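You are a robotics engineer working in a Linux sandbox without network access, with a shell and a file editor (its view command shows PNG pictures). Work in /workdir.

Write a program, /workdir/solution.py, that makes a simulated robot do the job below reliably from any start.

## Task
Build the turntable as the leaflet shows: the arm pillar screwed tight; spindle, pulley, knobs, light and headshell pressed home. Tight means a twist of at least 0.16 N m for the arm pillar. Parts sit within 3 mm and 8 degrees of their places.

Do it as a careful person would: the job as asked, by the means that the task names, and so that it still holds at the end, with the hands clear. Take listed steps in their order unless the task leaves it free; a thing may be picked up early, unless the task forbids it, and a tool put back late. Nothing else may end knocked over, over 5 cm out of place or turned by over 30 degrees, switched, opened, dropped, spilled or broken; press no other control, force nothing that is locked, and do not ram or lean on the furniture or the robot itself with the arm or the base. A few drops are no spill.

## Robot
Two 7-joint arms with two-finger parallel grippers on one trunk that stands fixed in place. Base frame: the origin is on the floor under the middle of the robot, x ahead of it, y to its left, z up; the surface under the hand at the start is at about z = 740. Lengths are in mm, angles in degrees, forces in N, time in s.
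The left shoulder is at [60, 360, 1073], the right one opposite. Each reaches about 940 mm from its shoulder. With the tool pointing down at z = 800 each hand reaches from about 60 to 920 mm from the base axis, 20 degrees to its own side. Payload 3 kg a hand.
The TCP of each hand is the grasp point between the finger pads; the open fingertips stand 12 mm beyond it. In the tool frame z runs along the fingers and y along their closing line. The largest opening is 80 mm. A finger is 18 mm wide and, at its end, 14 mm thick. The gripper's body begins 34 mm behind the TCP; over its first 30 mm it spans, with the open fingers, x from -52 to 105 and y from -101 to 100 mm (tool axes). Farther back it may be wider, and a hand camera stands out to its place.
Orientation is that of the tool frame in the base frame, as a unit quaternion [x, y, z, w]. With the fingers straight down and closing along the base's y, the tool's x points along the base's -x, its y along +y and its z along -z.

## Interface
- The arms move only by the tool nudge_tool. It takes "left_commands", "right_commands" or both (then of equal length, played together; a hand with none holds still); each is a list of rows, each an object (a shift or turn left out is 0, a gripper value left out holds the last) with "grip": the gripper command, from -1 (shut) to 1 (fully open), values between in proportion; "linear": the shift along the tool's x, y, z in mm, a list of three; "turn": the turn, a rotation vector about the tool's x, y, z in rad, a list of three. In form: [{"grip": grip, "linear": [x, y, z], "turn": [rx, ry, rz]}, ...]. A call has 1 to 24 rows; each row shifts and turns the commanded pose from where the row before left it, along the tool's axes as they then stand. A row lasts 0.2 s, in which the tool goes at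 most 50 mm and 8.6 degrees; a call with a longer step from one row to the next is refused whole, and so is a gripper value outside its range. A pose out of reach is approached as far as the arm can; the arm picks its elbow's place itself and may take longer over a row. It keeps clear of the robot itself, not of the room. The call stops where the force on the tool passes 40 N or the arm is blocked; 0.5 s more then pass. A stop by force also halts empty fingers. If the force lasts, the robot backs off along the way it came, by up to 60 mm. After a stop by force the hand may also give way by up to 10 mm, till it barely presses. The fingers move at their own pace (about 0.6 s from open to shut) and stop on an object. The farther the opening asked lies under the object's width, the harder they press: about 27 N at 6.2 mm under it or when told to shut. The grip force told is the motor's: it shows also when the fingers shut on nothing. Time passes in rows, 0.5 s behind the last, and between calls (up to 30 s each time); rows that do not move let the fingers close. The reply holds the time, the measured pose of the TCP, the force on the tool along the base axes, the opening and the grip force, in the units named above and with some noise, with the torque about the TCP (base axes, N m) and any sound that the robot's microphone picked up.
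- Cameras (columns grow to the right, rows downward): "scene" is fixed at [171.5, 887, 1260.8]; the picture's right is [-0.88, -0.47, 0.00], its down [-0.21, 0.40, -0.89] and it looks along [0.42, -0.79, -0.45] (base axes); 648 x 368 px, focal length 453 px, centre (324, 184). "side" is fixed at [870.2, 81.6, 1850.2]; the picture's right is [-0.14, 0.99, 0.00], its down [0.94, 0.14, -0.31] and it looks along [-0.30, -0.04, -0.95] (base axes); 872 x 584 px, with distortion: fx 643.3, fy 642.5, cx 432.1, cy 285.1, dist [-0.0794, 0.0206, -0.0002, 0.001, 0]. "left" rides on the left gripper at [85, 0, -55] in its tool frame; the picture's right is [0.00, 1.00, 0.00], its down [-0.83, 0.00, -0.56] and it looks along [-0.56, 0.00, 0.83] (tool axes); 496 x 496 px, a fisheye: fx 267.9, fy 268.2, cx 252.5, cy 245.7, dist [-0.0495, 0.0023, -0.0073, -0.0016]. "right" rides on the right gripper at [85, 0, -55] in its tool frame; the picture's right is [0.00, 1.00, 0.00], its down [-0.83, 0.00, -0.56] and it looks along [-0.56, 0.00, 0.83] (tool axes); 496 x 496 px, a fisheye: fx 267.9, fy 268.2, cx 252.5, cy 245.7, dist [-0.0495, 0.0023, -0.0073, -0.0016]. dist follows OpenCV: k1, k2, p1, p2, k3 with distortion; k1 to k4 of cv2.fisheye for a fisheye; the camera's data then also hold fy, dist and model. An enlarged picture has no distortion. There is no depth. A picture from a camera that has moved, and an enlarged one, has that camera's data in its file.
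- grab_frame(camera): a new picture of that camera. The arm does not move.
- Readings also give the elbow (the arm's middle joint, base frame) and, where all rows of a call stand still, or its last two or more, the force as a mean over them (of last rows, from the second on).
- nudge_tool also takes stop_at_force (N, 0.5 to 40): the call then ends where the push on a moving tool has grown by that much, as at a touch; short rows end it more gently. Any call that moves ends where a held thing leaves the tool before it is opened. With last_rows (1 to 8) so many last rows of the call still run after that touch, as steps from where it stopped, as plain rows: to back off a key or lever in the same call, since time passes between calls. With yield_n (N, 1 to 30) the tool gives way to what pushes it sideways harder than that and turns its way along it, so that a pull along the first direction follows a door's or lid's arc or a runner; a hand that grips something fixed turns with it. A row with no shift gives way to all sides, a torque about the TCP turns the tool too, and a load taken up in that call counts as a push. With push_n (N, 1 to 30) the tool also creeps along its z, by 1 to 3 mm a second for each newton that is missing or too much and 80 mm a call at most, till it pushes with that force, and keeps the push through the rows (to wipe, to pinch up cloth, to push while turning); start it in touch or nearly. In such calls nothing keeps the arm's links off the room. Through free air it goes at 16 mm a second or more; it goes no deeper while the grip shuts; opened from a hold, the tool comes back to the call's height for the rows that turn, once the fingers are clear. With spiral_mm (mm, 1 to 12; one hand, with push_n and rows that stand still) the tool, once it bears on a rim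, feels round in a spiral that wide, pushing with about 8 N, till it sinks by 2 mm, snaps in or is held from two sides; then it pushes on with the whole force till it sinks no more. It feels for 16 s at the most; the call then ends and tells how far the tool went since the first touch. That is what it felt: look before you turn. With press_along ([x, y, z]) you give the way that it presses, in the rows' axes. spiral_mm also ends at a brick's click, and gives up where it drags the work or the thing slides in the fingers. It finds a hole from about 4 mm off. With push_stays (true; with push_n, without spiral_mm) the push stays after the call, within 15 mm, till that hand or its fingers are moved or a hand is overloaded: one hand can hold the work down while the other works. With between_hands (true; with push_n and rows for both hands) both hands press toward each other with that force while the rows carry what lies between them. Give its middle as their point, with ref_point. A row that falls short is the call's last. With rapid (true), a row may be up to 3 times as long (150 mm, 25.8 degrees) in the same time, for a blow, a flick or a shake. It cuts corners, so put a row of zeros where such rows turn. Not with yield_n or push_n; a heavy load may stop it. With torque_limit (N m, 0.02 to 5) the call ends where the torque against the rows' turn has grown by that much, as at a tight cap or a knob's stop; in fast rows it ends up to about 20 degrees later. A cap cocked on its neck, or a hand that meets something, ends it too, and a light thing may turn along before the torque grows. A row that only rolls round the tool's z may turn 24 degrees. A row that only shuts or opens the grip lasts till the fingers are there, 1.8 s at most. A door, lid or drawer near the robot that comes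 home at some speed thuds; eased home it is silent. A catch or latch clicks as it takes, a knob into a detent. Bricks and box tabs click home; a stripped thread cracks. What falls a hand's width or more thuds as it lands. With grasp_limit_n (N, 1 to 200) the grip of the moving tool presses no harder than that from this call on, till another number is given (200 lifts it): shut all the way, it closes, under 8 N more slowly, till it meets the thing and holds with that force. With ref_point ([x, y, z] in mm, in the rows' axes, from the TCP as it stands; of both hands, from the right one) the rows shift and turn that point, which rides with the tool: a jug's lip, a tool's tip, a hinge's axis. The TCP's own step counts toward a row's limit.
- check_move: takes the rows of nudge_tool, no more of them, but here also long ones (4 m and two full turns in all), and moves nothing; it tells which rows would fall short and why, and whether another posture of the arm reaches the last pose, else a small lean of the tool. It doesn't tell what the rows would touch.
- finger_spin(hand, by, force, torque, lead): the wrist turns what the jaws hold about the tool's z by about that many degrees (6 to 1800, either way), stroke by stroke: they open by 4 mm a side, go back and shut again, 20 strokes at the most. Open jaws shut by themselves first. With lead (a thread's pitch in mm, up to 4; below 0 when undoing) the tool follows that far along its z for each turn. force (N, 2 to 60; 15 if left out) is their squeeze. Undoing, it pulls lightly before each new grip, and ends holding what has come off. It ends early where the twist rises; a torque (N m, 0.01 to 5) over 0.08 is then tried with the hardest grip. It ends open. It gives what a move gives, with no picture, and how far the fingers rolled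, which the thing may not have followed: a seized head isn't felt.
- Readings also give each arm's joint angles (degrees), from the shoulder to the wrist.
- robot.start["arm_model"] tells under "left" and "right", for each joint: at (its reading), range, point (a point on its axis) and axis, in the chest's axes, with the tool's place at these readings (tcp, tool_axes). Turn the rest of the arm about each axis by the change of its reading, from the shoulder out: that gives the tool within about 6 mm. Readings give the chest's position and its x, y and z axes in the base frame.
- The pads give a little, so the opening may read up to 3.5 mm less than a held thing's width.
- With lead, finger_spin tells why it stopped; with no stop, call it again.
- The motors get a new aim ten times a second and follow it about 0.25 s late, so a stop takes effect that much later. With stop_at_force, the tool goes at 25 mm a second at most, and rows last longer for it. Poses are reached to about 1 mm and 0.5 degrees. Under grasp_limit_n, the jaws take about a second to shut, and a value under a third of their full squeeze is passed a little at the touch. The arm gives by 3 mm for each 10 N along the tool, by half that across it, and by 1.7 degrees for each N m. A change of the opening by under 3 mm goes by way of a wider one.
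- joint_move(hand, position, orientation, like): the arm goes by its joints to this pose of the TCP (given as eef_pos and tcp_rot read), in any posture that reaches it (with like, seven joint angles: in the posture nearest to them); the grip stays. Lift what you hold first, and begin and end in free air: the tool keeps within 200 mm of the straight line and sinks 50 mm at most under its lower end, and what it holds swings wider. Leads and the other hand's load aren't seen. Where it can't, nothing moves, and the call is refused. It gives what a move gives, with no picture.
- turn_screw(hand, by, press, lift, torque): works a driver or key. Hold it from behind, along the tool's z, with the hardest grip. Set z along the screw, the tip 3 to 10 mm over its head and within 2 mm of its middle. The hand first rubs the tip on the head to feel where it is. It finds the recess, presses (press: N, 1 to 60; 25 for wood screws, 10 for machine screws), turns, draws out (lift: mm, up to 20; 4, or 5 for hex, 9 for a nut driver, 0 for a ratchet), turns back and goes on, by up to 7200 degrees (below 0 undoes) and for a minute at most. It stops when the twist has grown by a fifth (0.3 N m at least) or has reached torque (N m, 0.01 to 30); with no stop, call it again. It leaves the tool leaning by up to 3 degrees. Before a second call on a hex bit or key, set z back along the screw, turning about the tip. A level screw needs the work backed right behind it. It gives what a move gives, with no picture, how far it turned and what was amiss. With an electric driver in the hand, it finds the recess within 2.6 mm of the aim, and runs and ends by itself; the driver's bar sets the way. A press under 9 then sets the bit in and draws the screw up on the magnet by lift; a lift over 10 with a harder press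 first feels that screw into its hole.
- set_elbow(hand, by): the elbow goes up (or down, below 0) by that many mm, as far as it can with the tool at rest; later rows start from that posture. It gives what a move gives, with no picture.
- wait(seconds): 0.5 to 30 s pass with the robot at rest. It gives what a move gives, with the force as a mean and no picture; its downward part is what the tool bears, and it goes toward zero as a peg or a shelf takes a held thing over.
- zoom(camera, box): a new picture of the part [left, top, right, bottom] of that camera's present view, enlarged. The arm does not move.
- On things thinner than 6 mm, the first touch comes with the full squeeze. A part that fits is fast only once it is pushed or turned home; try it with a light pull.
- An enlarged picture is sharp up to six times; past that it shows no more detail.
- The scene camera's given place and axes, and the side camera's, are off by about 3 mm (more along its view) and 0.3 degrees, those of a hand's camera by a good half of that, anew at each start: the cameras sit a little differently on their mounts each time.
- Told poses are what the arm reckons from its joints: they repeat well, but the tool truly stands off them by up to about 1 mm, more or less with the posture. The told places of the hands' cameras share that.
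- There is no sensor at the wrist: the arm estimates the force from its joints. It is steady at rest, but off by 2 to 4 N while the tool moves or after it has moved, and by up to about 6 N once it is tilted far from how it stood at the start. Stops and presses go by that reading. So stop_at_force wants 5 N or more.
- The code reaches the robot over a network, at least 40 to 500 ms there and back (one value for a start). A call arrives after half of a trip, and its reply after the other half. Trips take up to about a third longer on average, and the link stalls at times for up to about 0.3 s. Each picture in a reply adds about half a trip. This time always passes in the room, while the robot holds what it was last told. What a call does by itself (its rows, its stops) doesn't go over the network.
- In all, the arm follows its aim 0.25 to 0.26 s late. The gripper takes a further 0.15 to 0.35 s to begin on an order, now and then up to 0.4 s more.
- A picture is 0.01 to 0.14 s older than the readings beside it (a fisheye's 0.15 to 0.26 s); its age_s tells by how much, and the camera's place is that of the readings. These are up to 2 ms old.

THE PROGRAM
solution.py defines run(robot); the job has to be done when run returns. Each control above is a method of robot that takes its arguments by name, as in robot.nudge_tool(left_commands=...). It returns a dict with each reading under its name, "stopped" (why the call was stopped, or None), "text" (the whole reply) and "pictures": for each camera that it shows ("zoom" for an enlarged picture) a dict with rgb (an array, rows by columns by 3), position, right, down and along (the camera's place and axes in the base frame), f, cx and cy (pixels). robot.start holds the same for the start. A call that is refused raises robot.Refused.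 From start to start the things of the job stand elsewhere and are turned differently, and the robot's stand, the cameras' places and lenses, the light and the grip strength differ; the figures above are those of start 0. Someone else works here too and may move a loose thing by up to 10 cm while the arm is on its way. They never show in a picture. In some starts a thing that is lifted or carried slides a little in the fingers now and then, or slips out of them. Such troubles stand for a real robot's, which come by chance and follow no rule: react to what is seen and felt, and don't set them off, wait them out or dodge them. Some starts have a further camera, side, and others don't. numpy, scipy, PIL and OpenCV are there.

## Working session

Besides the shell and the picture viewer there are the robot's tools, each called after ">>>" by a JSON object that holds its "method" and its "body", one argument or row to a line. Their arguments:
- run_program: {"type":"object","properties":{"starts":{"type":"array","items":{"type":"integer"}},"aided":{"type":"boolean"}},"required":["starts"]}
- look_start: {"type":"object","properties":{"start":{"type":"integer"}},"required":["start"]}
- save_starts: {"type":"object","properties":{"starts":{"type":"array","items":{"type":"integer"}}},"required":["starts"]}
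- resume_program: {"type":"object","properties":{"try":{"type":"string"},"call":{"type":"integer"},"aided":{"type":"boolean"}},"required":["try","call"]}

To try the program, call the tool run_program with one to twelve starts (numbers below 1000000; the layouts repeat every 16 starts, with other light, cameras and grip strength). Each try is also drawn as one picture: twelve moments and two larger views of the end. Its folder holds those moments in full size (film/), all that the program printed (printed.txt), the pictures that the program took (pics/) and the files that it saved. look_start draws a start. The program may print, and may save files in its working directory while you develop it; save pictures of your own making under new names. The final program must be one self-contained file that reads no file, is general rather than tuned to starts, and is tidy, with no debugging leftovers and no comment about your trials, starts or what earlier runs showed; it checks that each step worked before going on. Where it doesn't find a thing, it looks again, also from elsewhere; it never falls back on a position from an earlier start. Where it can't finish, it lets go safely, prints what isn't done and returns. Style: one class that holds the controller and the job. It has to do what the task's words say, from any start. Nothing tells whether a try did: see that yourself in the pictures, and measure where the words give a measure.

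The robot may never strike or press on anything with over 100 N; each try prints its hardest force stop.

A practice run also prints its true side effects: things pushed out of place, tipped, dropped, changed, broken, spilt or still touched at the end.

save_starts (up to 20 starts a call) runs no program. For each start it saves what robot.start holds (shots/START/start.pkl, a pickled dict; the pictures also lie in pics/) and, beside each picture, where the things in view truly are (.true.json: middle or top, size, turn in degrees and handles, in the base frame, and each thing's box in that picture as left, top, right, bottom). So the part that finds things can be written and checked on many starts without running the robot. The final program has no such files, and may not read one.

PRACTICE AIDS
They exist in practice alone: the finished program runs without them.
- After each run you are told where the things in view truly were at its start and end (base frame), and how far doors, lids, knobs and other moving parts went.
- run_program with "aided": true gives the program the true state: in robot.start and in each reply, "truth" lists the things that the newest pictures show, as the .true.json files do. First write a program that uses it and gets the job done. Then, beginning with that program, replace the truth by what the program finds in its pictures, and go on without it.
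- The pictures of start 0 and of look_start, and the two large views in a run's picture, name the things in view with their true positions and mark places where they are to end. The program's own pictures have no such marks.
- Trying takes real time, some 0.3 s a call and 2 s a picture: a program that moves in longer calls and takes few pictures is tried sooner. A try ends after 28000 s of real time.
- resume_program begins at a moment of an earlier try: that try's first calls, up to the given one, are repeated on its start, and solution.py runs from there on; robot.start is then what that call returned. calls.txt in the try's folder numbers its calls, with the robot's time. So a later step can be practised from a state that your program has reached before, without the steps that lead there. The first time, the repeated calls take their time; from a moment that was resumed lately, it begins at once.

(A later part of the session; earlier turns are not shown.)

```bash
cd /workdir && cat dev/p5_find.py
```

```text
    # ------------------------------------------------------------ finding things

    def scan(self, hand, point):
        """Two pictures of the table round a point, from above the leaflets."""
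        for tilt in (-25, -15, 0, 10, 20):
            tool = hand_pose((0, 0, OVERHEAD + self.load(hand)[:, 2].max(initial=0)), 0, tilt)
            eye, along = apply(tool, CAMERA_AT), tool[:3, :3] @ CAMERA_ALONG
            tool[:2, 3] = point - (eye + along * (TABLE - eye[2]) / along[2])[:2]
            if self.stretch(hand, tool) < 690:
                break
        with contextlib.suppress(Setback):
            self.travel(hand, tool)
        return [self.look_past(hand, apply(self.tool(hand), CAMERA_AT + 350 * CAMERA_ALONG + (0, aside, 0)), 165)
                for aside in (-115, 115)]

    def survey(self):
        """Look over the whole table, each time from other standpoints, and find all that is not in a hand."""
        shift = np.array([(0, 0), (55, -45), (-50, 50)][self.surveys % 3])
        self.surveys += 1
        self.views = []
        for hand, points in SURVEY.items():
            self.make_ready(hand)
            for point in points:
                self.views += self.scan(hand, point + shift)
        self.identify(self.views)

    def identify(self, views):
        """Find the large things in the pictures of a survey, and then the parts between them."""
        coarse = map_area(views, (200, -640), (1130, 1100), 2.5)
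        before, self.place, self.leaflets = self.place, {}, []
        for score, where in self.sightings(coarse, "leaflet", TABLE, np.eye(4), range(-140, -40, 2), 30):
            beside = [apply(inv(other), where[:3, 3]) for other in self.leaflets]
            if score > 0.6 and not any(abs(x) < 400 and -60 < y < 200 for x, y, _ in beside):
                self.leaflets.append(where)
        for name, shape, top in (("plinth", self.assembly(), PLINTH_HEIGHT), ("holder", HOLDER, HOLDER_HEIGHT)):
            guesses = candidates(coarse, SHAPES[name][:1], upright(0, 0, TABLE + top), range(0, 180, 2),
                                 self.ground(coarse) == TABLE, 3)
            score, where = max((self.judge(views, name, shape, spun(guess, angle))
                                for guess in guesses for angle in (0, 180)), key=itemgetter(0), default=(0, None))
            if score > 0.3:
                self.place[name] = where
        if "plinth" not in self.place:
            raise Missing("the plinth is not to be seen")
        self.set_plinth(self.place["plinth"])
        fine, found = map_area(views, *TABLE_AREA), []
        for name, part in PARTS.items():
            if name not in self.fitted and not (self.held and self.held.name == name):
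                if name in IN_HOLDER and "holder" in self.place:
                    found.append((*self.judge(views, name, part.shape, self.place["holder"] @ IN_HOLDER[name]), name))
                yaws = range(0, 360 // len(part.turns), 12) if part.turns else (0,)
                found += [(*sighting, name) for sighting in self.sightings(fine, name, TABLE, np.eye(4), yaws, 12)]
        self.doubtful = set(PARTS)
        for score, where, name in sorted(found, key=itemgetter(0), reverse=True):
            if score > 0.25 and name not in self.place and not self.taken(name, where):
                self.place[name] = where
                self.last_known.setdefault(name, where[:3, 3])
                if score > 0.45:
                    self.doubtful.remove(name)
        for name in before.keys() & PARTS.keys() - self.place.keys():
            self.place[name] = before[name]
        self.table_points += [where[:2, 3] for where in self.place.values()]

    def ground(self, area):
        """The height of the open level face in each cell of a map; 0 where something stands."""
        things = [(apply(where, LEAFLET_STAND), 0) for where in self.leaflets]
        things += [(apply(where, CLOUDS[name]), where[2, 3] + LEVEL_FACES[name] if name in LEVEL_FACES else 0)
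                   for name, where in self.place.items()]
        heights = np.full(area.size, TABLE)
        for cloud, height in sorted(things, key=lambda thing: thing[0][:, 2].max()):
            cells = np.round((cloud[:, 1::-1] - area.corner[::-1]) / area.step).astype(np.int32)
            cv2.fillConvexPoly(heights, cv2.convexHull(cells), float(height))
        return heights

    def sightings(self, area, name, height, resting, yaws, count):
        """Scored poses at which a thing may rest on the faces at a height."""
        guesses = candidates(area, SHAPES[name], shifted(resting, UP * height), yaws, self.ground(area) == height, count)
        found = sorted((self.judge(area.views, name, SHAPES[name], g) for g in guesses), key=itemgetter(0), reverse=True)
        if name in PARTS and len(yaws) > 1:
            found += [self.judge(area.views, name, SHAPES[name], swung(where, bounds(name, where)[0], turn("z", angle)))
                      for _, where in found[:2] for angle in (90, 180, 270)]
        return found

    def seek(self, name, views, low, high, count):
        """Scored poses at which a part may be between two corners, however and on whatever it has come to rest."""
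        part, plinth, radius = PARTS[name], self.place["plinth"], bounds(name, np.eye(4))[1]
        guesses = [plinth @ shifted(part.seat, -out * part.way) for out in np.arange(0, min(part.entry, 16), 2)]
        if name in IN_HOLDER and "holder" in self.place:
            guesses.append(self.place["holder"] @ IN_HOLDER[name])
        found = [self.judge(views, name, part.shape, guess) for guess in guesses
                 if ((low < guess[:2, 3]) & (guess[:2, 3] < high)).all()]
        coarse = map_area(views, low, high, 5)
        heights = self.ground(coarse)
        for height in np.unique(heights[heights > 0]):
            spots = coarse.corner + coarse.step * np.argwhere(heights == height)
            area = map_area(views, spots.min(0) - radius - 5, spots.max(0) + radius + 5)
            for resting in resting_poses(name):
                yaws = np.arange(0, 360, min(300 / radius, 12)) if part.turns or lying(resting) else (0,)
                found += [(score * (1 if lean_of(resting) < 20 else 0.92), where)
                          for score, where in self.sightings(area, name, height, resting, yaws, count)]
        return sorted((s for s in found if not self.taken(name, s[1])), key=itemgetter(0), reverse=True)

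    def inspect(self, name, point):
        """Look closely at a spot from two sides; returns how well a part is seen there, and its pose."""
        radius, views = bounds(name, np.eye(4))[1], []
        hand, standpoints = self.standpoints(point, 125 + 1.5 * radius)
        self.make_ready(hand)
        self.grip(hand, 80)
        for tool in standpoints:
            self.travel(hand, tool)
            views.append(self.look(hand, point, radius + 22))
        found = self.seek(name, views, point[:2] - 15, point[:2] + 15, 3) or [(0.0, None)]
        if 0.13 < found[0][0] < CERTAIN and np.ptp(CLOUDS[name][:, 2]) > 50:
            found += self.propped(name, views, next((w for _, w in found if lying(w)), found[0][1]))
        return max(found, key=itemgetter(0))

    def propped(self, name, views, guess):
        """Scored poses of a long part along the line of a guess, with one end raised on something."""
        middle, screens, found = bounds(name, guess)[0], self.solids(name), []
        heading = math.degrees(math.atan2(guess[1, 2], guess[0, 2]))
        for end, roll, lean in itertools.product((0, 180), (0, 90) if PARTS[name].turns else (0,), range(40, 141, 20)):
            where = pose(middle, turn("z", heading + end) @ turn("y", lean) @ turn("z", roll))
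            where = shifted(where, middle - bounds(name, where)[0])
            for step, reach, swing in ((3, 27, 7), (1, 3, 3)):
                guesses = [swung(where, bounds(name, where)[0], turn("zyz", (-heading, dip, heading + yaw)))
                           for yaw, dip in itertools.product((-swing, 0, swing), repeat=2)]
                where = search(views, SHAPES[name], guesses, reach, step, step * np.arange(-4, 5), 3, screens)
            score, where = self.judge(views, name, SHAPES[name], where, resting=False)
            cloud = apply(where, CLOUDS[name])
            if cloud[:, 2].min() > TABLE - 3 and all(inside(solid, cloud, 2.0).mean() < 0.1 for solid in screens):
                found.append((0.75 * score, where))
        return found

    def likely_spots(self, name):
        """Where to look for a part: where it is believed to be, then where the last survey shows its like."""
        if name in self.place:
            yield bounds(name, self.place.pop(name))[0]
        near = self.last_known.get(name, self.place["plinth"][:3, 3])
        for reach, count in ((220, 3), (1500, 4)):
            corners = np.clip([near[:2] - reach, near[:2] + reach], *TABLE_AREA)
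            found = [(score / math.hypot(1, norm(where[:3, 3] - near) / 150), bounds(name, where)[0])
                     for score, where in self.seek(name, self.views, *corners, 10) if score > 0.1]
            spots = []
            for _, spot in sorted(found, key=itemgetter(0), reverse=True):
                if all(norm(spot - other) > 20 for other in spots):
                    spots.append(spot)
            yield from spots[:count]

    def locate(self, name):
        """Make sure where and how a part lies, by close looks at the likeliest spots."""
        best, seen = (0.0, None), []
        for spot in self.likely_spots(name):
            if all(norm(spot - other) > 15 for other in seen):
                seen.append(spot)
                with contextlib.suppress(Setback):
                    best = max(best, self.inspect(name, spot), key=itemgetter(0))
            if best[0] > CERTAIN:
                break
        if best[0] < LIKELY:
            raise Missing(f"the {name} is not to be seen")
        self.place[name], self.last_known[name] = best[1], best[1][:3, 3]
        self.doubtful.remove(name)

    def judge(self, views, name, shape, guess, resting=True):
        """Fit a thing near a guess; returns how well its outline and colour agree with the pictures, and its pose."""
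        middle, radius = bounds(name, guess)
        if radius < 70:
            views, spacing, window = best_views(views, middle, radius, 3), 1.5, 1.5
        else:
            marks = apply(guess, CLOUDS[name][::20])
            views, spacing, window = [v for v in views if in_picture(v, project(v, marks)).mean() > 0.15], 5, 3
        if not views:
            return 0.0, guess
        screens = [solid for where in self.leaflets for solid in moved(LEAFLET_BOARD, where)]
        screens += self.solids(name) if name in PARTS else []
        turning = 0.01 if name in PARTS and not PARTS[name].turns and not lying(guess) else 5
        spread = (4, 4, 0.3, 0.1, 0.1, turning) if resting else (4, 4, 4, 5, 5, 5)
        where, share = refine(views, shape, guess, spread, window=window, spacing=spacing, screens=screens)
        if name == "arm rest":
            share /= ARM_REST_EDGES
        if name in HOLLOW and lean_of(where) > 160:
            share *= 0.5 + refine(views, shape[-1:], where, [0.1] * 6, screens=screens)[1]
        seen = colour_of(views, where, CLOUDS[name], screens + moved(shape[len(SHAPES[name]):], where))
        colours = [COLOURS[name]]
        if name == "headshell" and lean_of(where) > 20:
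            colours = np.linspace(COLOURS[name], WHITE, 5)
        return share * math.exp(-0.5 * norm((seen - colours) / COLOUR_SPREAD, axis=1).min() ** 2), where

    def taken(self, name, where):
        """Whether a part at a pose would lie within another one."""
        cloud = apply(where, CLOUDS[name])
        return any(inside(solid, cloud, 1.0).any() for solid in self.solids("plinth", "holder")) or any(
            norm(bounds(other, at)[0] - bounds(name, where)[0]) < 14 for other, at in self.place.items())

    # ------------------------------------------------------------ measuring

    def measure_part(self, name, views, reach):
        """Fit a loose part near where it is believed to be; it may lean on something."""
        part, where, screens = PARTS[name], self.place[name], self.solids(name)
        turning = part.turns or lying(where)
        guesses = [spun(where, angle) for angle in ((0, -3, 3, -6, 6) if turning else (0,))]
        start = search(views, part.shape, guesses, reach, max(0.5, reach / 12), screens=screens)
        (where, share), (leaning, leaning_share) = (
            self.fit(name, views, part.shape, start, (3, 3, rise, lean, lean, 3 if turning else 0.01),
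                     screens=screens, spacing=part.spacing) for rise, lean in ((0.15, 0.2), (2, 4)))
        if max(share, leaning_share) < 0.25:
            raise Missing(f"the {name} is not where it was")
        self.place[name] = leaning if leaning_share > share + 0.12 else where

    def measure_held(self, spread, slid=0):
        """Fit the held part in the hand; it may have slid down by some millimetres and swung on the pads."""
        name, part = self.held.name, PARTS[self.held.name]
        view = self.look_at(self.held.hand, name, self.in_hand(), 6 + slid / 2)
        where = view.tool @ self.held.pose
        swung = [view.tool @ pose((0, 0, 0), turn("y", a)) @ self.held.pose for a in sorted(range(-slid, slid + 1, 2), key=abs)]
        start = search([view], part.shape, swung, 0 if slid else 2, 0.5, np.arange(-slid, 0.1 + slid / 4, 0.5))
        seen, share = self.fit("held " + name, [view], part.shape, start, spread, prior=where,
                               axes=view.tool[:3, :3], spacing=part.spacing)
        self.held.pose = inv(view.tool) @ seen

    def measure_plinth(self, hand, point):
        """Fit the plinth with all that is on it, most closely round one point."""
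        where, shape = self.place["plinth"], self.assembly()
        where = upright(*where[:2, 3], TABLE + PLINTH_HEIGHT, yaw_of(where))
        wide = self.look_past(hand, apply(self.tool(hand), CAMERA_AT + 140 * CAMERA_ALONG), 105)
        near = self.look_past(hand, point, 28)
        screens = self.solids("plinth", *self.fitted)
        start = search([wide], shape, [spun(where, a) for a in (0, -1, 1)], 5, 0.6, spacing=4, screens=screens)
        start, share = self.fit("plinth wide", [wide], shape, start, (3, 3, 0.05, 0.03, 0.03, 0.5), screens=screens,
                                prior=where, spacing=2.0, window=1.5)
        if share < 0.4:
            raise Missing("the plinth is not where it was")
        seen, _ = self.fit("plinth near", [near], shape, start, (0.6, 0.6, 0.05, 0.01, 0.01, 0.01), screens=screens,
                           spacing=0.6, window=0.8)
        self.set_plinth(seen)

    def measure_seated(self, hand, name, seat):
        """How far a part stands out from its seat, or None where it is not seen there."""
        part, screens = PARTS[name], self.solids(name)
        view, way = self.look_at(hand, name, seat, 10), seat[:3, :3] @ part.way
        if part.way[1]:
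            way = self.place["plinth"][:3, :3] @ part.way
        guesses = [shifted(seat, -out * way) for out in np.arange(-3, min(part.entry, 16) + 1, 1.0)]
        start = search([view], part.shape, guesses, 1, 1, screens=screens)
        spread = np.r_[np.where(part.way, 3, 0.5), 0.5, 0.5, 1 if part.turns else 0.01]
        seen, share = self.fit("seated " + name, [view], part.shape, start, spread, axes=self.place["plinth"][:3, :3],
                               screens=screens, spacing=part.spacing)
        return (seat[:3, 3] - seen[:3, 3]) @ way if share > 0.25 else None
```

```bash
cd /workdir && cat dev/p6_plan.py
```

```text
    # ------------------------------------------------------------ planning

    def pose_cost(self, hand, tool, opening, cloud):
        """How awkward a pose is; infinite where it is out of reach or the hand would touch something."""
        if apply(tool, HOUSING_CORNERS)[:, 2].min() < TABLE + 5 or apply(tool, FINGERTIPS)[:, 2].min() < TABLE - 2:
            return math.inf
        stretch, wrist = self.stretch(hand, tool), self.wrist_turn(hand, tool)
        slant = 180 - lean_of(tool)
        if not 235 < stretch < 716 or abs(wrist) > 158 or slant > 66:
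            return math.inf
        housing, tips = hand_clearance(tool, opening, cloud)
        if housing < 3.5 or tips < 1.0:
            return math.inf
        failures = sum(distance < 120 and angle < 20 for distance, angle in (gap(tool, a) for a in self.awkward))
        return ((wrist / 110) ** 4 + 0.3 * ((wrist - 30) / 90) ** 2 + (max(stretch - 670, 280 - stretch, 0) / 20) ** 2
                + (14 / min(housing, 25)) ** 2 + (4 / min(tips, 15)) ** 2 + (slant / 40) ** 4 + 5 * failures)

    def plan(self, name, start, goals, holds):
        """The handiest way to bring a part to one of some poses with one grasp; it costs infinity if there is none."""
        cloud, best = np.vstack([self.cloud(name), self.leaflet_cloud()]), Data(cost=math.inf)
        starts = look_alikes(name, start)
        at_start, at_goal = (cloud[norm(cloud - where[:3, 3], axis=1) < 380] for where in (start, goals[0]))
        for grasp, hand in itertools.product(holds, SIDES):
            if grasp.cost < best.cost:
                take, source = min(((self.pose_cost(hand, p @ grasp.take, grasp.opening, at_start), p)
                                    for p in starts), key=itemgetter(0))
                if grasp.cost + take < best.cost:
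                    put, target = min(((self.pose_cost(hand, p @ grasp.hold, letting_go(name, grasp), at_goal), p)
                                       for p in goals), key=itemgetter(0))
                    if grasp.cost + take + put < best.cost:
                        best = Data(hand=hand, grasp=grasp, source=source, target=target, cost=grasp.cost + take + put)
        return best

    def free_spots(self, name):
        """Free places on the table at which a part can be put down to be taken anew, the handiest first."""
        table = cv2.convexHull(np.array(self.table_points, np.float32))
        others = KDTree(np.vstack([self.cloud(name), self.leaflet_cloud()])[:, :2])
        spots = np.array([spot for spot in itertools.product(range(380, 800, 20), range(-400, 520, 20))
                          if cv2.pointPolygonTest(table, spot, True) >= -20])
        room = others.query(spots)[0] - bounds(name, np.eye(4))[1]
        merit = np.minimum(room, 110) - norm(spots - (560, 0), axis=1) / 10
        chosen = []
        for spot in spots[np.argsort(-merit)][room[np.argsort(-merit)] > 25]:
            if all(norm(spot - other) > 70 for other in chosen):
                chosen.append(spot)
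        return [upright(*spot, TABLE) for spot in chosen[:6]]

    def next_leg(self, name):
        """The plan that takes a part to its seat, or else to a place from which it can go on; and which of the two."""
        part, start = PARTS[name], self.place[name]
        seats = look_alikes(name, self.place["plinth"] @ part.seat)
        if lean_of(start) > 20:
            return self.righting_leg(name, seats)
        best, final = self.plan(name, start, seats, grasps(name, 0 if part.fit == "screw" else 60)), True
        if best.cost > (60 if name in SLENDER else 20) and not self.near_seat(name, start):
            least = best.cost - 8
            yaws = range(0, 360 // len(part.turns), 45) if part.turns else (0,)
            spots = [spun(spot, yaw) for spot in self.free_spots(name) for yaw in yaws]
            onward = [(self.plan(name, spot, seats, grasps(name, 0)).cost, spot) for spot in spots]
            for rough in (False, True):
                if not rough or least == math.inf:
                    holds = low_grasps(name, start, False) if rough else grasps(name, 60)
                    for cost, spot in sorted(onward, key=itemgetter(0))[:6]:
                        leg = self.plan(name, start, look_alikes(name, spot), holds) if cost < least else best
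                        if leg.cost + cost < least:
                            best, least, final = leg, leg.cost + cost, False
        return best, final

    def tipping_leg(self, name, start, holds, seats, spots):
        """The plan that swings a toppled part up: a slender one straight into its seat, any other on the table."""
        slender = name in SLENDER
        best, final = self.plan(name, start, seats, holds if slender else []), True
        for spot, swing, axis in itertools.product(spots, (90,) if slender else (80, 70), level_axes(start)):
            tipped = laid(name, Rotation.from_rotvec(axis * swing, degrees=True).as_matrix() @ start[:3, :3])
            if best.cost > 25 + 35 * slender and lean_of(tipped) < lean_of(start) - 50:
                leg = self.plan(name, start, [spun(spot, yaw) @ tipped for yaw in range(0, 360, 20)],
                                [grasp for grasp in holds if abs((start @ grasp.hold)[:3, 1] @ axis) > 0.9])
                if leg.cost + 30 * slender < best.cost:
                    best, final = leg, False
        return best, final

    def righting_leg(self, name, seats):
        """Tip a toppled part up; where it lies badly for that, first lay it on a free spot."""
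        start, spots = self.place[name], self.free_spots(name)
        holds = low_grasps(name, start, True)
        best, final = self.tipping_leg(name, start, holds, seats, spots[:2])
        if best.cost > 40:
            any_holds = sorted(holds + low_grasps(name, start, False), key=lambda grasp: grasp.cost)
            foot = math.degrees(math.atan2(-start[1, 2], -start[0, 2]))
            for spot, yaw in itertools.product(spots, (0, 180, 90, -90)):
                relay = spot @ laid(name, turn("z", yaw - foot) @ start[:3, :3])
                leg = self.plan(name, start, [relay], any_holds)
                if leg.cost < math.inf and self.tipping_leg(name, relay, holds, seats, [spot])[0].cost < best.cost - 15:
                    return leg, False
        return best, final

    def resting_place(self):
        """Where the held part can best be set down again."""
        held, cloud = self.held, np.vstack([self.cloud(), self.leaflet_cloud()])
        turned = laid(held.name, held.source[:3, :3])
        spots = [spun(spot, yaw) @ turned for spot in self.free_spots(held.name) for yaw in range(0, 360, 30)]
        return min([held.source] + spots, key=lambda spot: 3 * (spot is not held.source)
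                   + self.pose_cost(held.hand, self.tool_for(spot), held.opening, cloud))

    def near_seat(self, name, where):
        """Whether a part at a pose is already on its way into its seat."""
        part = PARTS[name]
        off = apply(inv(self.place["plinth"]), where[:3, 3]) - part.seat[:3, 3]
        return -part.entry + 2 < off @ part.way < 4 and norm(np.cross(off, part.way)) < 3.5

    def standpoints(self, point, distance):
        """A hand and two poses from which its camera sees a point from different sides."""
        cloud, options = np.vstack([self.cloud(), self.leaflet_cloud()]), []
        blinds = self.solids() + [solid for where in self.leaflets for solid in moved(LEAFLET_BOARD, where)]
        for hand, yaw, tilt, far in itertools.product(SIDES, range(0, 360, 20), (-20, 0, 15), (0, 50)):
            tool = hand_pose(point, yaw, tilt) @ pose(-CAMERA_AT - (distance + far) * CAMERA_ALONG)
            covered = hidden(point[None] + UP * 3, apply(tool, CAMERA_AT), blinds)[0]
            cost = self.pose_cost(hand, tool @ pose((0, 0, 15)), 80, cloud) + 20 * covered + abs(tilt) / 10 + far / 10
            options.append((cost, hand, yaw, tool))
        cost, hand, yaw, first = min(options, key=itemgetter(0))
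        if cost == math.inf:
            raise Setback("a spot cannot be looked at")
        others = [(cost + 10 * (abs(wrap(way - yaw)) < 70), tool) for cost, side, way, tool in options if side == hand]
        return hand, [first, min(others, key=itemgetter(0))[1]]

    def safe_height(self, hand, poses):
        """The height of the TCP at which a hand and its load pass over all but the leaflets along some poses."""
        cloud, height = self.cloud(), TABLE
        aside = KDTree([p[:2, 3] for p in poses]).query(cloud[:, :2])[0]
        for points in (np.vstack([self.load(hand), (0, 55, 15), (0, -55, 15)]), HOUSING_CORNERS):
            width = min(norm(points, axis=1).max(), 125) + 20
            drop = max(-(points @ p[2, :3]).min() for p in poses)
            height = max(height, cloud[aside < width, 2].max(initial=TABLE) + drop + 18)
        return height

    def way_over(self, hand, goal):
        """A route that rises, crosses over everything and comes down to a pose.

        It bends toward the robot where it would meet a leaflet or go out of reach.
        """
        start, leaflets, load = self.tool(hand), self.leaflet_cloud(), self.load(hand)[::7]
        tree, farthest = KDTree(leaflets), max(self.stretch(hand, start), self.stretch(hand, goal), 712) + 3
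        for front in (math.inf, 720, 640, 560, 480, 400):
            corners = [start, *(shifted(p, (front - p[0, 3], 0, 0)) for p in (start, goal) if p[0, 3] > front), goal]
            height = max(self.safe_height(hand, self.path(hand, corners[1:], 20)), start[2, 3], goal[2, 3])
            route = [shifted(p, UP * (height - p[2, 3])) for p in corners]
            poses = self.path(hand, route, 20)
            room = [min(*hand_clearance(p, self.opening(hand), leaflets), tree.query(apply(p, load))[0].min(initial=99))
                    for p in poses]
            if min(room) >= min(room[0], room[-1], 15) - 1 and max(self.stretch(hand, p) for p in poses) < farthest:
                return route + [goal]
        height = max(OVERHEAD + load[:, 2].max(initial=0), start[2, 3], goal[2, 3])
        return [shifted(p, UP * (height - p[2, 3])) for p in (start, goal)] + [goal]

    def travel(self, hand, goal):
        self.move(hand, *self.way_over(hand, goal), pace=20 if self.holds(hand) else 45)

    def park(self, hand):
        """Take a hand out of the way, and bring an empty arm's elbow back up."""
        goal = hand_pose((380, 540 * SIDES[hand], OVERHEAD), 0)
        try:
            if max(gap(self.tool(hand), goal)) > 20:
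                self.travel(hand, goal)
        finally:
            if self.askew(hand) and not self.holds(hand) and self.tool(hand)[2, 3] > OVERHEAD - 20:
                self.call("joint_move", hand=hand, position=goal[:3, 3].tolist(), like=list(self.posture[hand]),
                          orientation=Rotation.from_matrix(goal[:3, :3]).as_quat().tolist())

    def make_ready(self, hand):
        """Give a hand room to work."""
        self.park(OTHER[hand])
        if self.askew(hand) and not self.holds(hand):
            self.park(hand)

    def viewpoint(self, hand, above, point):
        """A pose near `above` from which the held part and the fingers hide least of what lies round a point."""
        marks = apply(self.place["plinth"], skin(self.assembly()[1:], 2.5))
        marks = np.vstack([marks[norm(marks - point, axis=1) < 9], point])
        blinds = fingers(self.opening(hand)) + moved(SHAPES[self.held.name], self.held.pose)
        heading, options = turn("z", hand_angles(above)[0]), []
        cloud = np.vstack([self.cloud(), self.leaflet_cloud()])
        for offset in itertools.product((0, 30, 60, 120), (0, -28, 28), (0, 30)):
            tool = shifted(above, heading @ offset)
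            if not any(offset) or (self.pose_cost(hand, tool, 0, cloud) < math.inf
                                   and KDTree(cloud).query(apply(tool, self.load(hand)[::7]))[0].min() > 10):
                lost = hidden(marks, apply(tool, CAMERA_AT), moved(blinds, tool)).mean()
                options.append((lost + norm(offset) / 300, tool))
        return min(options, key=itemgetter(0))[1]
```

```bash
cd /workdir && cat dev/p7_job.py; cat dev/p8_run.py; cat dev/dbg.py
```

```text
    # ------------------------------------------------------------ handling parts

    def pick(self, name, plan):
        """Measure a part from close by, grasp it and check the hold."""
        part, hand, grasp = PARTS[name], plan.hand, plan.grasp
        self.make_ready(hand)
        self.place[name] = plan.source
        self.grip(hand, grasp.opening)
        tips = apply(plan.source @ grasp.take, FINGERTIPS)
        top, views = apply(plan.source, part.cloud)[:, 2].max() - tips[:, 2].min(), []
        for rise, reach in ((top + 45, 7), (top + 8, 2)):
            above = shifted(self.place[name] @ grasp.take, UP * rise)
            if views:
                self.move(hand, above)
            else:
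                self.travel(hand, above)
            views.append(self.look_at(hand, name, self.place[name], reach + 3))
            self.measure_part(name, views, reach)
        goal = self.place[name] @ grasp.take
        self.settle(hand, shifted(goal, UP * rise))
        try:
            self.move(hand, goal, pace=6, stop_at_force=7)
        except Setback:
            raise Missing(f"the hand met something on its way down to the {name}") from None
        self.settle(hand, goal)
        self.measure_part(name, [self.look_at(hand, name, self.place[name], 6)], 2)
        self.grip(hand, 0)
        width = grasp.width if grasp.firm else np.clip(self.opening(hand), 7, grasp.width + 4)
        if not self.fills(hand, width):
            self.grip(hand, grasp.opening)
            raise Missing(f"the {name} is not in the hand")
        off = inv(self.tool(hand)) @ goal
        off[1, 3] = 0
        self.held = Data(name=name, hand=hand, pose=off @ inv(grasp.hold), width=width, tries=0,
                         opening=letting_go(name, grasp), source=self.place.pop(name))
        self.measure_held((1.0, 0.3, 0.1, 0.3, 0.5, 1.5 if part.turns else 0.01))

    def tool_for(self, where, offset=(0, 0, 0)):
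        """The pose of the hand that brings the held part to a pose, shifted by an offset."""
        return shifted(where, offset) @ inv(self.held.pose)

    def line_up(self, seat):
        """Bring the held part before its seat, given in the plinth's frame."""
        part, hand = PARTS[self.held.name], self.held.hand

        def before_seat(rise):
            return self.tool_for(self.place["plinth"] @ shifted(seat, -(part.entry + 5) * part.way), UP * rise)

        mouth = apply(self.place["plinth"], part.mouth)
        self.travel(hand, self.viewpoint(hand, before_seat(35), mouth))
        self.measure_plinth(hand, mouth)
        self.measure_held(SLIDING, 10)
        self.travel(hand, before_seat(35))
        self.move(hand, before_seat(0), pace=6, stop_at_force=7)
        self.settle(hand, before_seat(0))

    def advance(self, hand, home, way, limit, beyond, entry=0.0):
        """Feel toward a pose in short steps until the push reaches a limit; returns how far off it is then."""
        self.slide(hand, 0 * way)
        at_rest = self.force(hand)
        for _ in range(60):
            left, push = (home[:3, 3] - self.tool(hand)[:3, 3]) @ way, (at_rest - self.force(hand)) @ way
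            if push > (min(limit, 5) if self.latched else limit) or left < 0.5 - beyond:
                break
            free = push < 3 and 7 < left < entry - 3
            if self.slide(hand, way * min(4.0 if free else 1.5, left + beyond)):
                break
        if push > 2:
            self.slide(hand, -way * (push - 1) / STIFFNESS)
        return left

    def insert(self, seat):
        """Slide the held part home, feeling round for the opening where it bears on the rim."""
        name, hand, part = self.held.name, self.held.hand, PARTS[self.held.name]
        home, way = self.tool_for(self.place["plinth"] @ seat), self.place["plinth"][:3, :3] @ part.way
        limit = 15 if part.fit == "press" and not part.way[1] else 7
        beyond = 0 if name == "counterweight" else 5
        self.latched = False
        left = self.advance(hand, home, way, limit, beyond, part.entry)
        if left > (7.5 if part.fit == "screw" else 3) and not self.latched:
            self.nudge(hand, [{}, {}], push_n=8, spiral_mm=3.5, press_along=(way @ self.tool(hand)[:3, :3]).tolist())
            left = self.advance(hand, home, way, limit, beyond, part.entry)
        if not self.latched and (left > part.entry - 4 or name == "headshell"):
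            self.slide(hand, -way * (part.entry + 5 - left))
            raise Setback(f"the {name} does not go in")

    def screw_tight(self, hand):
        """Turn the pillar down its stud; returns whether the twist came to well over what is asked."""
        before, wrist, twist = self.tool(hand), self.state[hand + "_joint angles"][6], 0.0
        for _ in range(4):
            stopped = self.call("finger_spin", hand=hand, by=1800, force=20, torque=TWIST, lead=1.25)["stopped"] or ""
            told = re.search(r"([\d.]+) N m", stopped)
            twist = TWIST if "torque asked for" in stopped else float(told.group(1)) if told else 0.0
            if twist >= 0.2:
                break
        wound = SIDES[hand] * (self.state[hand + "_joint angles"][6] - wrist)
        wound += wrap(hand_angles(self.tool(hand))[0] - hand_angles(before)[0] - wound)
        self.nudge(hand, [{"turn": [0, 0, math.radians(wound) / 24]}] * 24)
        return twist >= 0.2

    def release(self, where):
        """Let the held part go where it is and lift the hand clear; returns False for a pillar that is not tight."""
        held, self.held = self.held, None
        self.place[held.name], self.last_known[held.name] = where, where[:3, 3]
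        tight = True
        if PARTS[held.name].fit == "screw" and self.near_seat(held.name, where):
            tight = self.screw_tight(held.hand)
        self.grip(held.hand, held.opening)
        self.move(held.hand, shifted(self.tool(held.hand), UP * 45), pace=10)
        return tight

    def put_down(self, where):
        """Set the held part down, away from its seat."""
        hand = self.held.hand
        self.travel(hand, self.tool_for(where, UP * 30))
        self.measure_held(SLIDING, 10)
        self.move(hand, self.tool_for(where, UP * 16), pace=6, stop_at_force=7)
        self.advance(hand, self.tool_for(where), -UP, 4, 6)
        self.doubtful.add(self.held.name)
        self.release(where)

    def press_on(self, name, hand):
        """Press a part home from above with the shut fingertips."""
        top = self.place[name] @ pose((0, 0, PARTS[name].cloud[:, 2].max()))
        home = hand_pose(top[:3, 3] + UP * 9, hand_angles(self.tool(hand))[0])
        self.travel(hand, shifted(home, UP * (PARTS[name].entry + 8)))
        self.grip(hand, 0)
        self.advance(hand, home, -UP, 25, 6, PARTS[name].entry + 8)
        self.move(hand, shifted(self.tool(hand), UP * 45), pace=10)
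        self.grip(hand, PARTS[name].opening)

    def fit_held(self):
        """Fit the held part to the plinth and check that it sits."""
        name, hand, seat, part = self.held.name, self.held.hand, self.held.seat, PARTS[self.held.name]
        if not self.near_seat(name, self.in_hand()):
            self.line_up(seat)
        self.insert(seat)
        if not self.release(self.place["plinth"] @ seat):
            raise Missing(f"the {name} does not get tight")
        out = self.measure_seated(hand, name, self.place[name])
        if out is not None and not part.way[1] and not self.latched and (out > 2.5 or part.fit == "press"):
            self.press_on(name, hand)
            out = self.measure_seated(hand, name, self.place[name])
        if self.latched and (out is None or out < 4):
            out = 0
        if out is None or out > 2.5:
            raise Missing(f"the {name} does not sit in its seat")
        self.fitted.append(name)

    # ------------------------------------------------------------ the job

    def install(self, name):
        """Do the next thing that brings a part nearer to its seat."""
        if self.held:
            self.held.tries += 1
            if self.held.tries > 3:
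                self.put_down(self.resting_place())
            else:
                self.fit_held()
            return
        if name in self.doubtful:
            self.locate(name)
        plan, final = self.next_leg(name)
        if plan.cost == math.inf:
            raise Missing(f"there is no way to take the {name} to its seat")
        self.pick(name, plan)
        self.held.seat = inv(self.place["plinth"]) @ plan.target
        if not final:
            self.held.tries = math.inf
            self.put_down(plan.target)

    def build(self):
        """Fit the parts in the leaflet's order; after a setback look again and try anew."""
        for hand in SIDES:
            self.calibrate(hand)
        lost = True
        for name in PARTS:
            setbacks = 0
            for _ in range(20):
                try:
                    if lost:
                        self.survey()
                        self.doubtful.update([name] if setbacks else [])
                        lost = False
                    self.install(name)
                except Setback as setback:
                    print(f"Setback: {setback}.")
                    setbacks, lost = setbacks + 1, lost or isinstance(setback, Missing)
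                if name in self.fitted or setbacks > 8:
                    break
            if name not in self.fitted:
                return

    def finish(self):
        """Put down what is still held, take the hands clear and tell what is not done."""
        for _ in range(3):
            with contextlib.suppress(Setback):
                if self.held:
                    self.put_down(self.resting_place())
                for hand in SIDES:
                    self.park(hand)
        undone = [name for name in PARTS if name not in self.fitted]
        print("Not fitted: " + ", ".join(undone) + "." if undone else "The turntable is built.")

    def run(self):
        try:
            self.build()
        finally:
            self.finish()


def run(robot):
    TurntableBuilder(robot).run()


import pickle as _pickle, time as _time
TRUE = {"turntable plinth": "plinth", "turntable parts holder": "holder"}
def true_pose(t):
    n = TRUE.get(t["name"], t["name"])
    if n not in SHAPES: return None, None
    x, y, _ = t["centre"]; z = t["foot_top_z"][0]
    yaw = t["yaw"] if n not in PARTS or PARTS[n].turns else 0
    if n == "plinth": z += 44
    if n == "holder": z += 20
    w = upright(x, y, z, yaw)
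    if n == "tonearm": w = w @ pose((0, 30.5, 0))
    if n == "leaflet": w = w @ pose((0, -98, 0))
    return n, w
def r1(a, k=1): return np.round(np.asarray(a, float), k).tolist()

class Debug(TurntableBuilder):
    def __init__(s, robot):
        super().__init__(robot); s.n = 0; s.truth = {}; s.raw = {}; s.k = 0; s.take(robot.start); s.logf = open("log.txt", "w"); s.t0 = _time.time(); s.states = {}
    def log(s, *a): print(f"#{s.n}", *a, file=s.logf, flush=True)
    def take(s, r):
        for t in r.get("truth") or []:
            n, w = true_pose(t)
            if n: s.truth[n] = w; s.raw[n] = t
    def call(s, control, **a):
        r = super().call(control, **a); s.n += 1; s.take(r)
        if r.get("stopped") or r.get("heard") or control == "finger_spin": s.log(f"  {control} stopped={str(r.get('stopped'))[:170]} heard={r.get('heard')}", r.get("fingers rolled", ""), [s.opening(h) for h in SIDES])
        if "spiral_mm" in a: s.log("  SPIRAL", [v for k, v in r.items() if "first touch" in k])
        return r
    def fit(s, label, views, shape, start, spread, **o):
        w, share = super().fit(label, views, shape, start, spread, **o)
        ref = o.get("prior", start); A = o.get("axes", np.eye(3))
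        rot = Rotation.from_matrix(w[:3, :3] @ ref[:3, :3].T).as_rotvec(degrees=True) @ A
        s.k += 1; n = label.replace("held ", "").replace("seated ", "").replace(" wide", "").replace(" near", "")
        s.log(f"  f{s.k} {label}: {share:.2f} at {r1(w[:3,3])} d {r1((w[:3,3]-ref[:3,3])@A)} rot {r1(rot)}", f"err {r1(w[:3,3]-s.truth[n][:3,3])} tilt {s.raw[n]['tilt']}" if n in s.truth else "")
        v = views[-1]; im = (255 * (v.rgb / 255.) ** .7).astype(np.uint8)
        p, _ = outline(v, shape, w, o.get("spacing", 1.0) * 1.5, o.get("screens", ()))
        for u in project(v, apply(w, p)): cv2.circle(im, (int(u[0] * 8), int(u[1] * 8)), 8, (0, 255, 0), -1, cv2.LINE_AA, 3)
        cv2.putText(im, f"{s.k} {label} {share:.2f}", (4, 20), 0, .7, (255, 255, 0), 2)
        cv2.imwrite(f"f{s.k:03d}.jpg", im[..., ::-1], [cv2.IMWRITE_JPEG_QUALITY, 85])
        return w, share
    def identify(s, views):
        _pickle.dump(([{k: v for k, v in vars(v).items() if k not in ('screens', 'tensor')} for v in views], s.truth, s.fitted), open(f"survey{s.surveys}.pkl", "wb"))
        t = _time.time(); super().identify(views)
        s.log(f"SURVEY {_time.time()-t:.0f}s", [r1(w[:2, 3], 0) for w in s.leaflets], "doubtful", sorted(s.doubtful - set(s.fitted)), "missing", [n for n in SHAPES if n not in s.place and n != "leaflet"], "off", [(n, r1(w[:3, 3] - s.truth[n][:3, 3])) for n, w in s.place.items() if n in s.truth and gap(w, s.truth[n])[0] > 4])
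    def inspect(s, name, point):
        sc, w = super().inspect(name, point)
        s.log(f"  INSPECT {name} {r1(point,0)} -> {sc:.2f}", w is not None and (r1(bounds(name, w)[0]), round(lean_of(w))), {k: s.raw[name][k] for k in ("centre", "tilt", "yaw")} if name in s.raw else "")
        return sc, w
    def seek(s, name, views, low, high, count):
        t = _time.time(); r = super().seek(name, views, low, high, count)
        _pickle.dump(([{k: v for k, v in vars(v).items() if k != 'tensor'} for v in views] if count < 5 else s.surveys, name, low, high, s.raw.get(name), {k: getattr(s, k) for k in KEEP}), open(f"seek{s.n}.pkl", "wb"))
        s.log(f"  SEEK {name} {_time.time()-t:.0f}s", [(round(sc, 2), r1(bounds(name, w)[0], 0), round(lean_of(w))) for sc, w in r[:4]], {k: s.raw[name][k] for k in ("centre", "tilt")} if name in s.raw else "")
        return r
    def install(s, name):
        s.states[s.n] = _pickle.dumps({k: getattr(s, k) for k in KEEP}); _pickle.dump(s.states, open("states.pkl", "wb"))
        s.log(f"INSTALL {name} held={bool(s.held)} sim {s.state['time']:.0f} real {_time.time()-s.t0:.0f}")
        try: super().install(name)
        except Setback as e:
            s.log("SETBACK", e)
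            raise
    def next_leg(s, name):
        t = _time.time(); p, final = super().next_leg(name)
        if p.cost == math.inf: return p, final
        s.log(f"  {_time.time()-t:.0f}s lean {lean_of(p.source):.0f} -> {lean_of(p.target):.0f} width {p.grasp.width:.0f} open {p.grasp.opening:.0f}")
        s.log(f"  plan {p.hand} cost {p.cost:.1f} final {final}", r1(hand_angles(p.source @ p.grasp.take), 0), r1(hand_angles(p.target @ p.grasp.hold), 0), r1(p.grasp.take[:3, 3]), r1(p.source[:3, 3], 0), r1(p.target[:3, 3], 0)); return p, final
    def move(s, hand, *route, **o):
        try: super().move(hand, *route, **o)
        finally:
            t = s.tool(hand); d, a = gap(t, route[-1])
            print(hand, r1(t[:3, 3], 0), r1(hand_angles(t), 0), round(s.wrist_turn(hand, t)), round(s.stretch(hand, t)), r1(s.state[hand + "_joint angles"], 0), f"{d:.1f} {a:.1f}", file=open("moves.txt", "a"))
    def advance(s, hand, home, way, limit, beyond, entry=0.0):
        line, slide = [], s.slide
        def traced(*a, **k):
            r = slide(*a, **k); f = s.force(hand); line.append(((home[:3, 3] - s.tool(hand)[:3, 3]) @ way, f @ way)); return r
        s.slide = traced
        try: return super().advance(hand, home, way, limit, beyond, entry)
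        finally:
            del s.slide; s.log("  advance", " ".join(f"{a:.1f}:{line[0][1]-b:.0f}" for a, b in line), "grip", s.opening(hand), s.state[hand + "_gripper_force"])
KEEP = ("doubtful", "last_known", "camera_error", "place", "leaflets", "table_points", "surveys", "awkward", "fitted", "held", "latched", "posture", "shoulder")

def revive(robot):
    robot.start.setdefault('pictures', {})
    for h in SIDES: robot.start['pictures'][h] = robot.grab_frame(camera=h)['pictures'][h]
    robot.start.setdefault('arm_model', {h: {'point': [0, [60, 360 * SIDES[h], 0]]} for h in SIDES})
    robot.start.update({k: v for k, v in robot.wait(seconds=0.5).items() if k != 'pictures'})

class Done(Exception): pass
STOP_AT_SLIP = True
def run(robot):
    try: Debug(robot).run()
    except Done: pass
```

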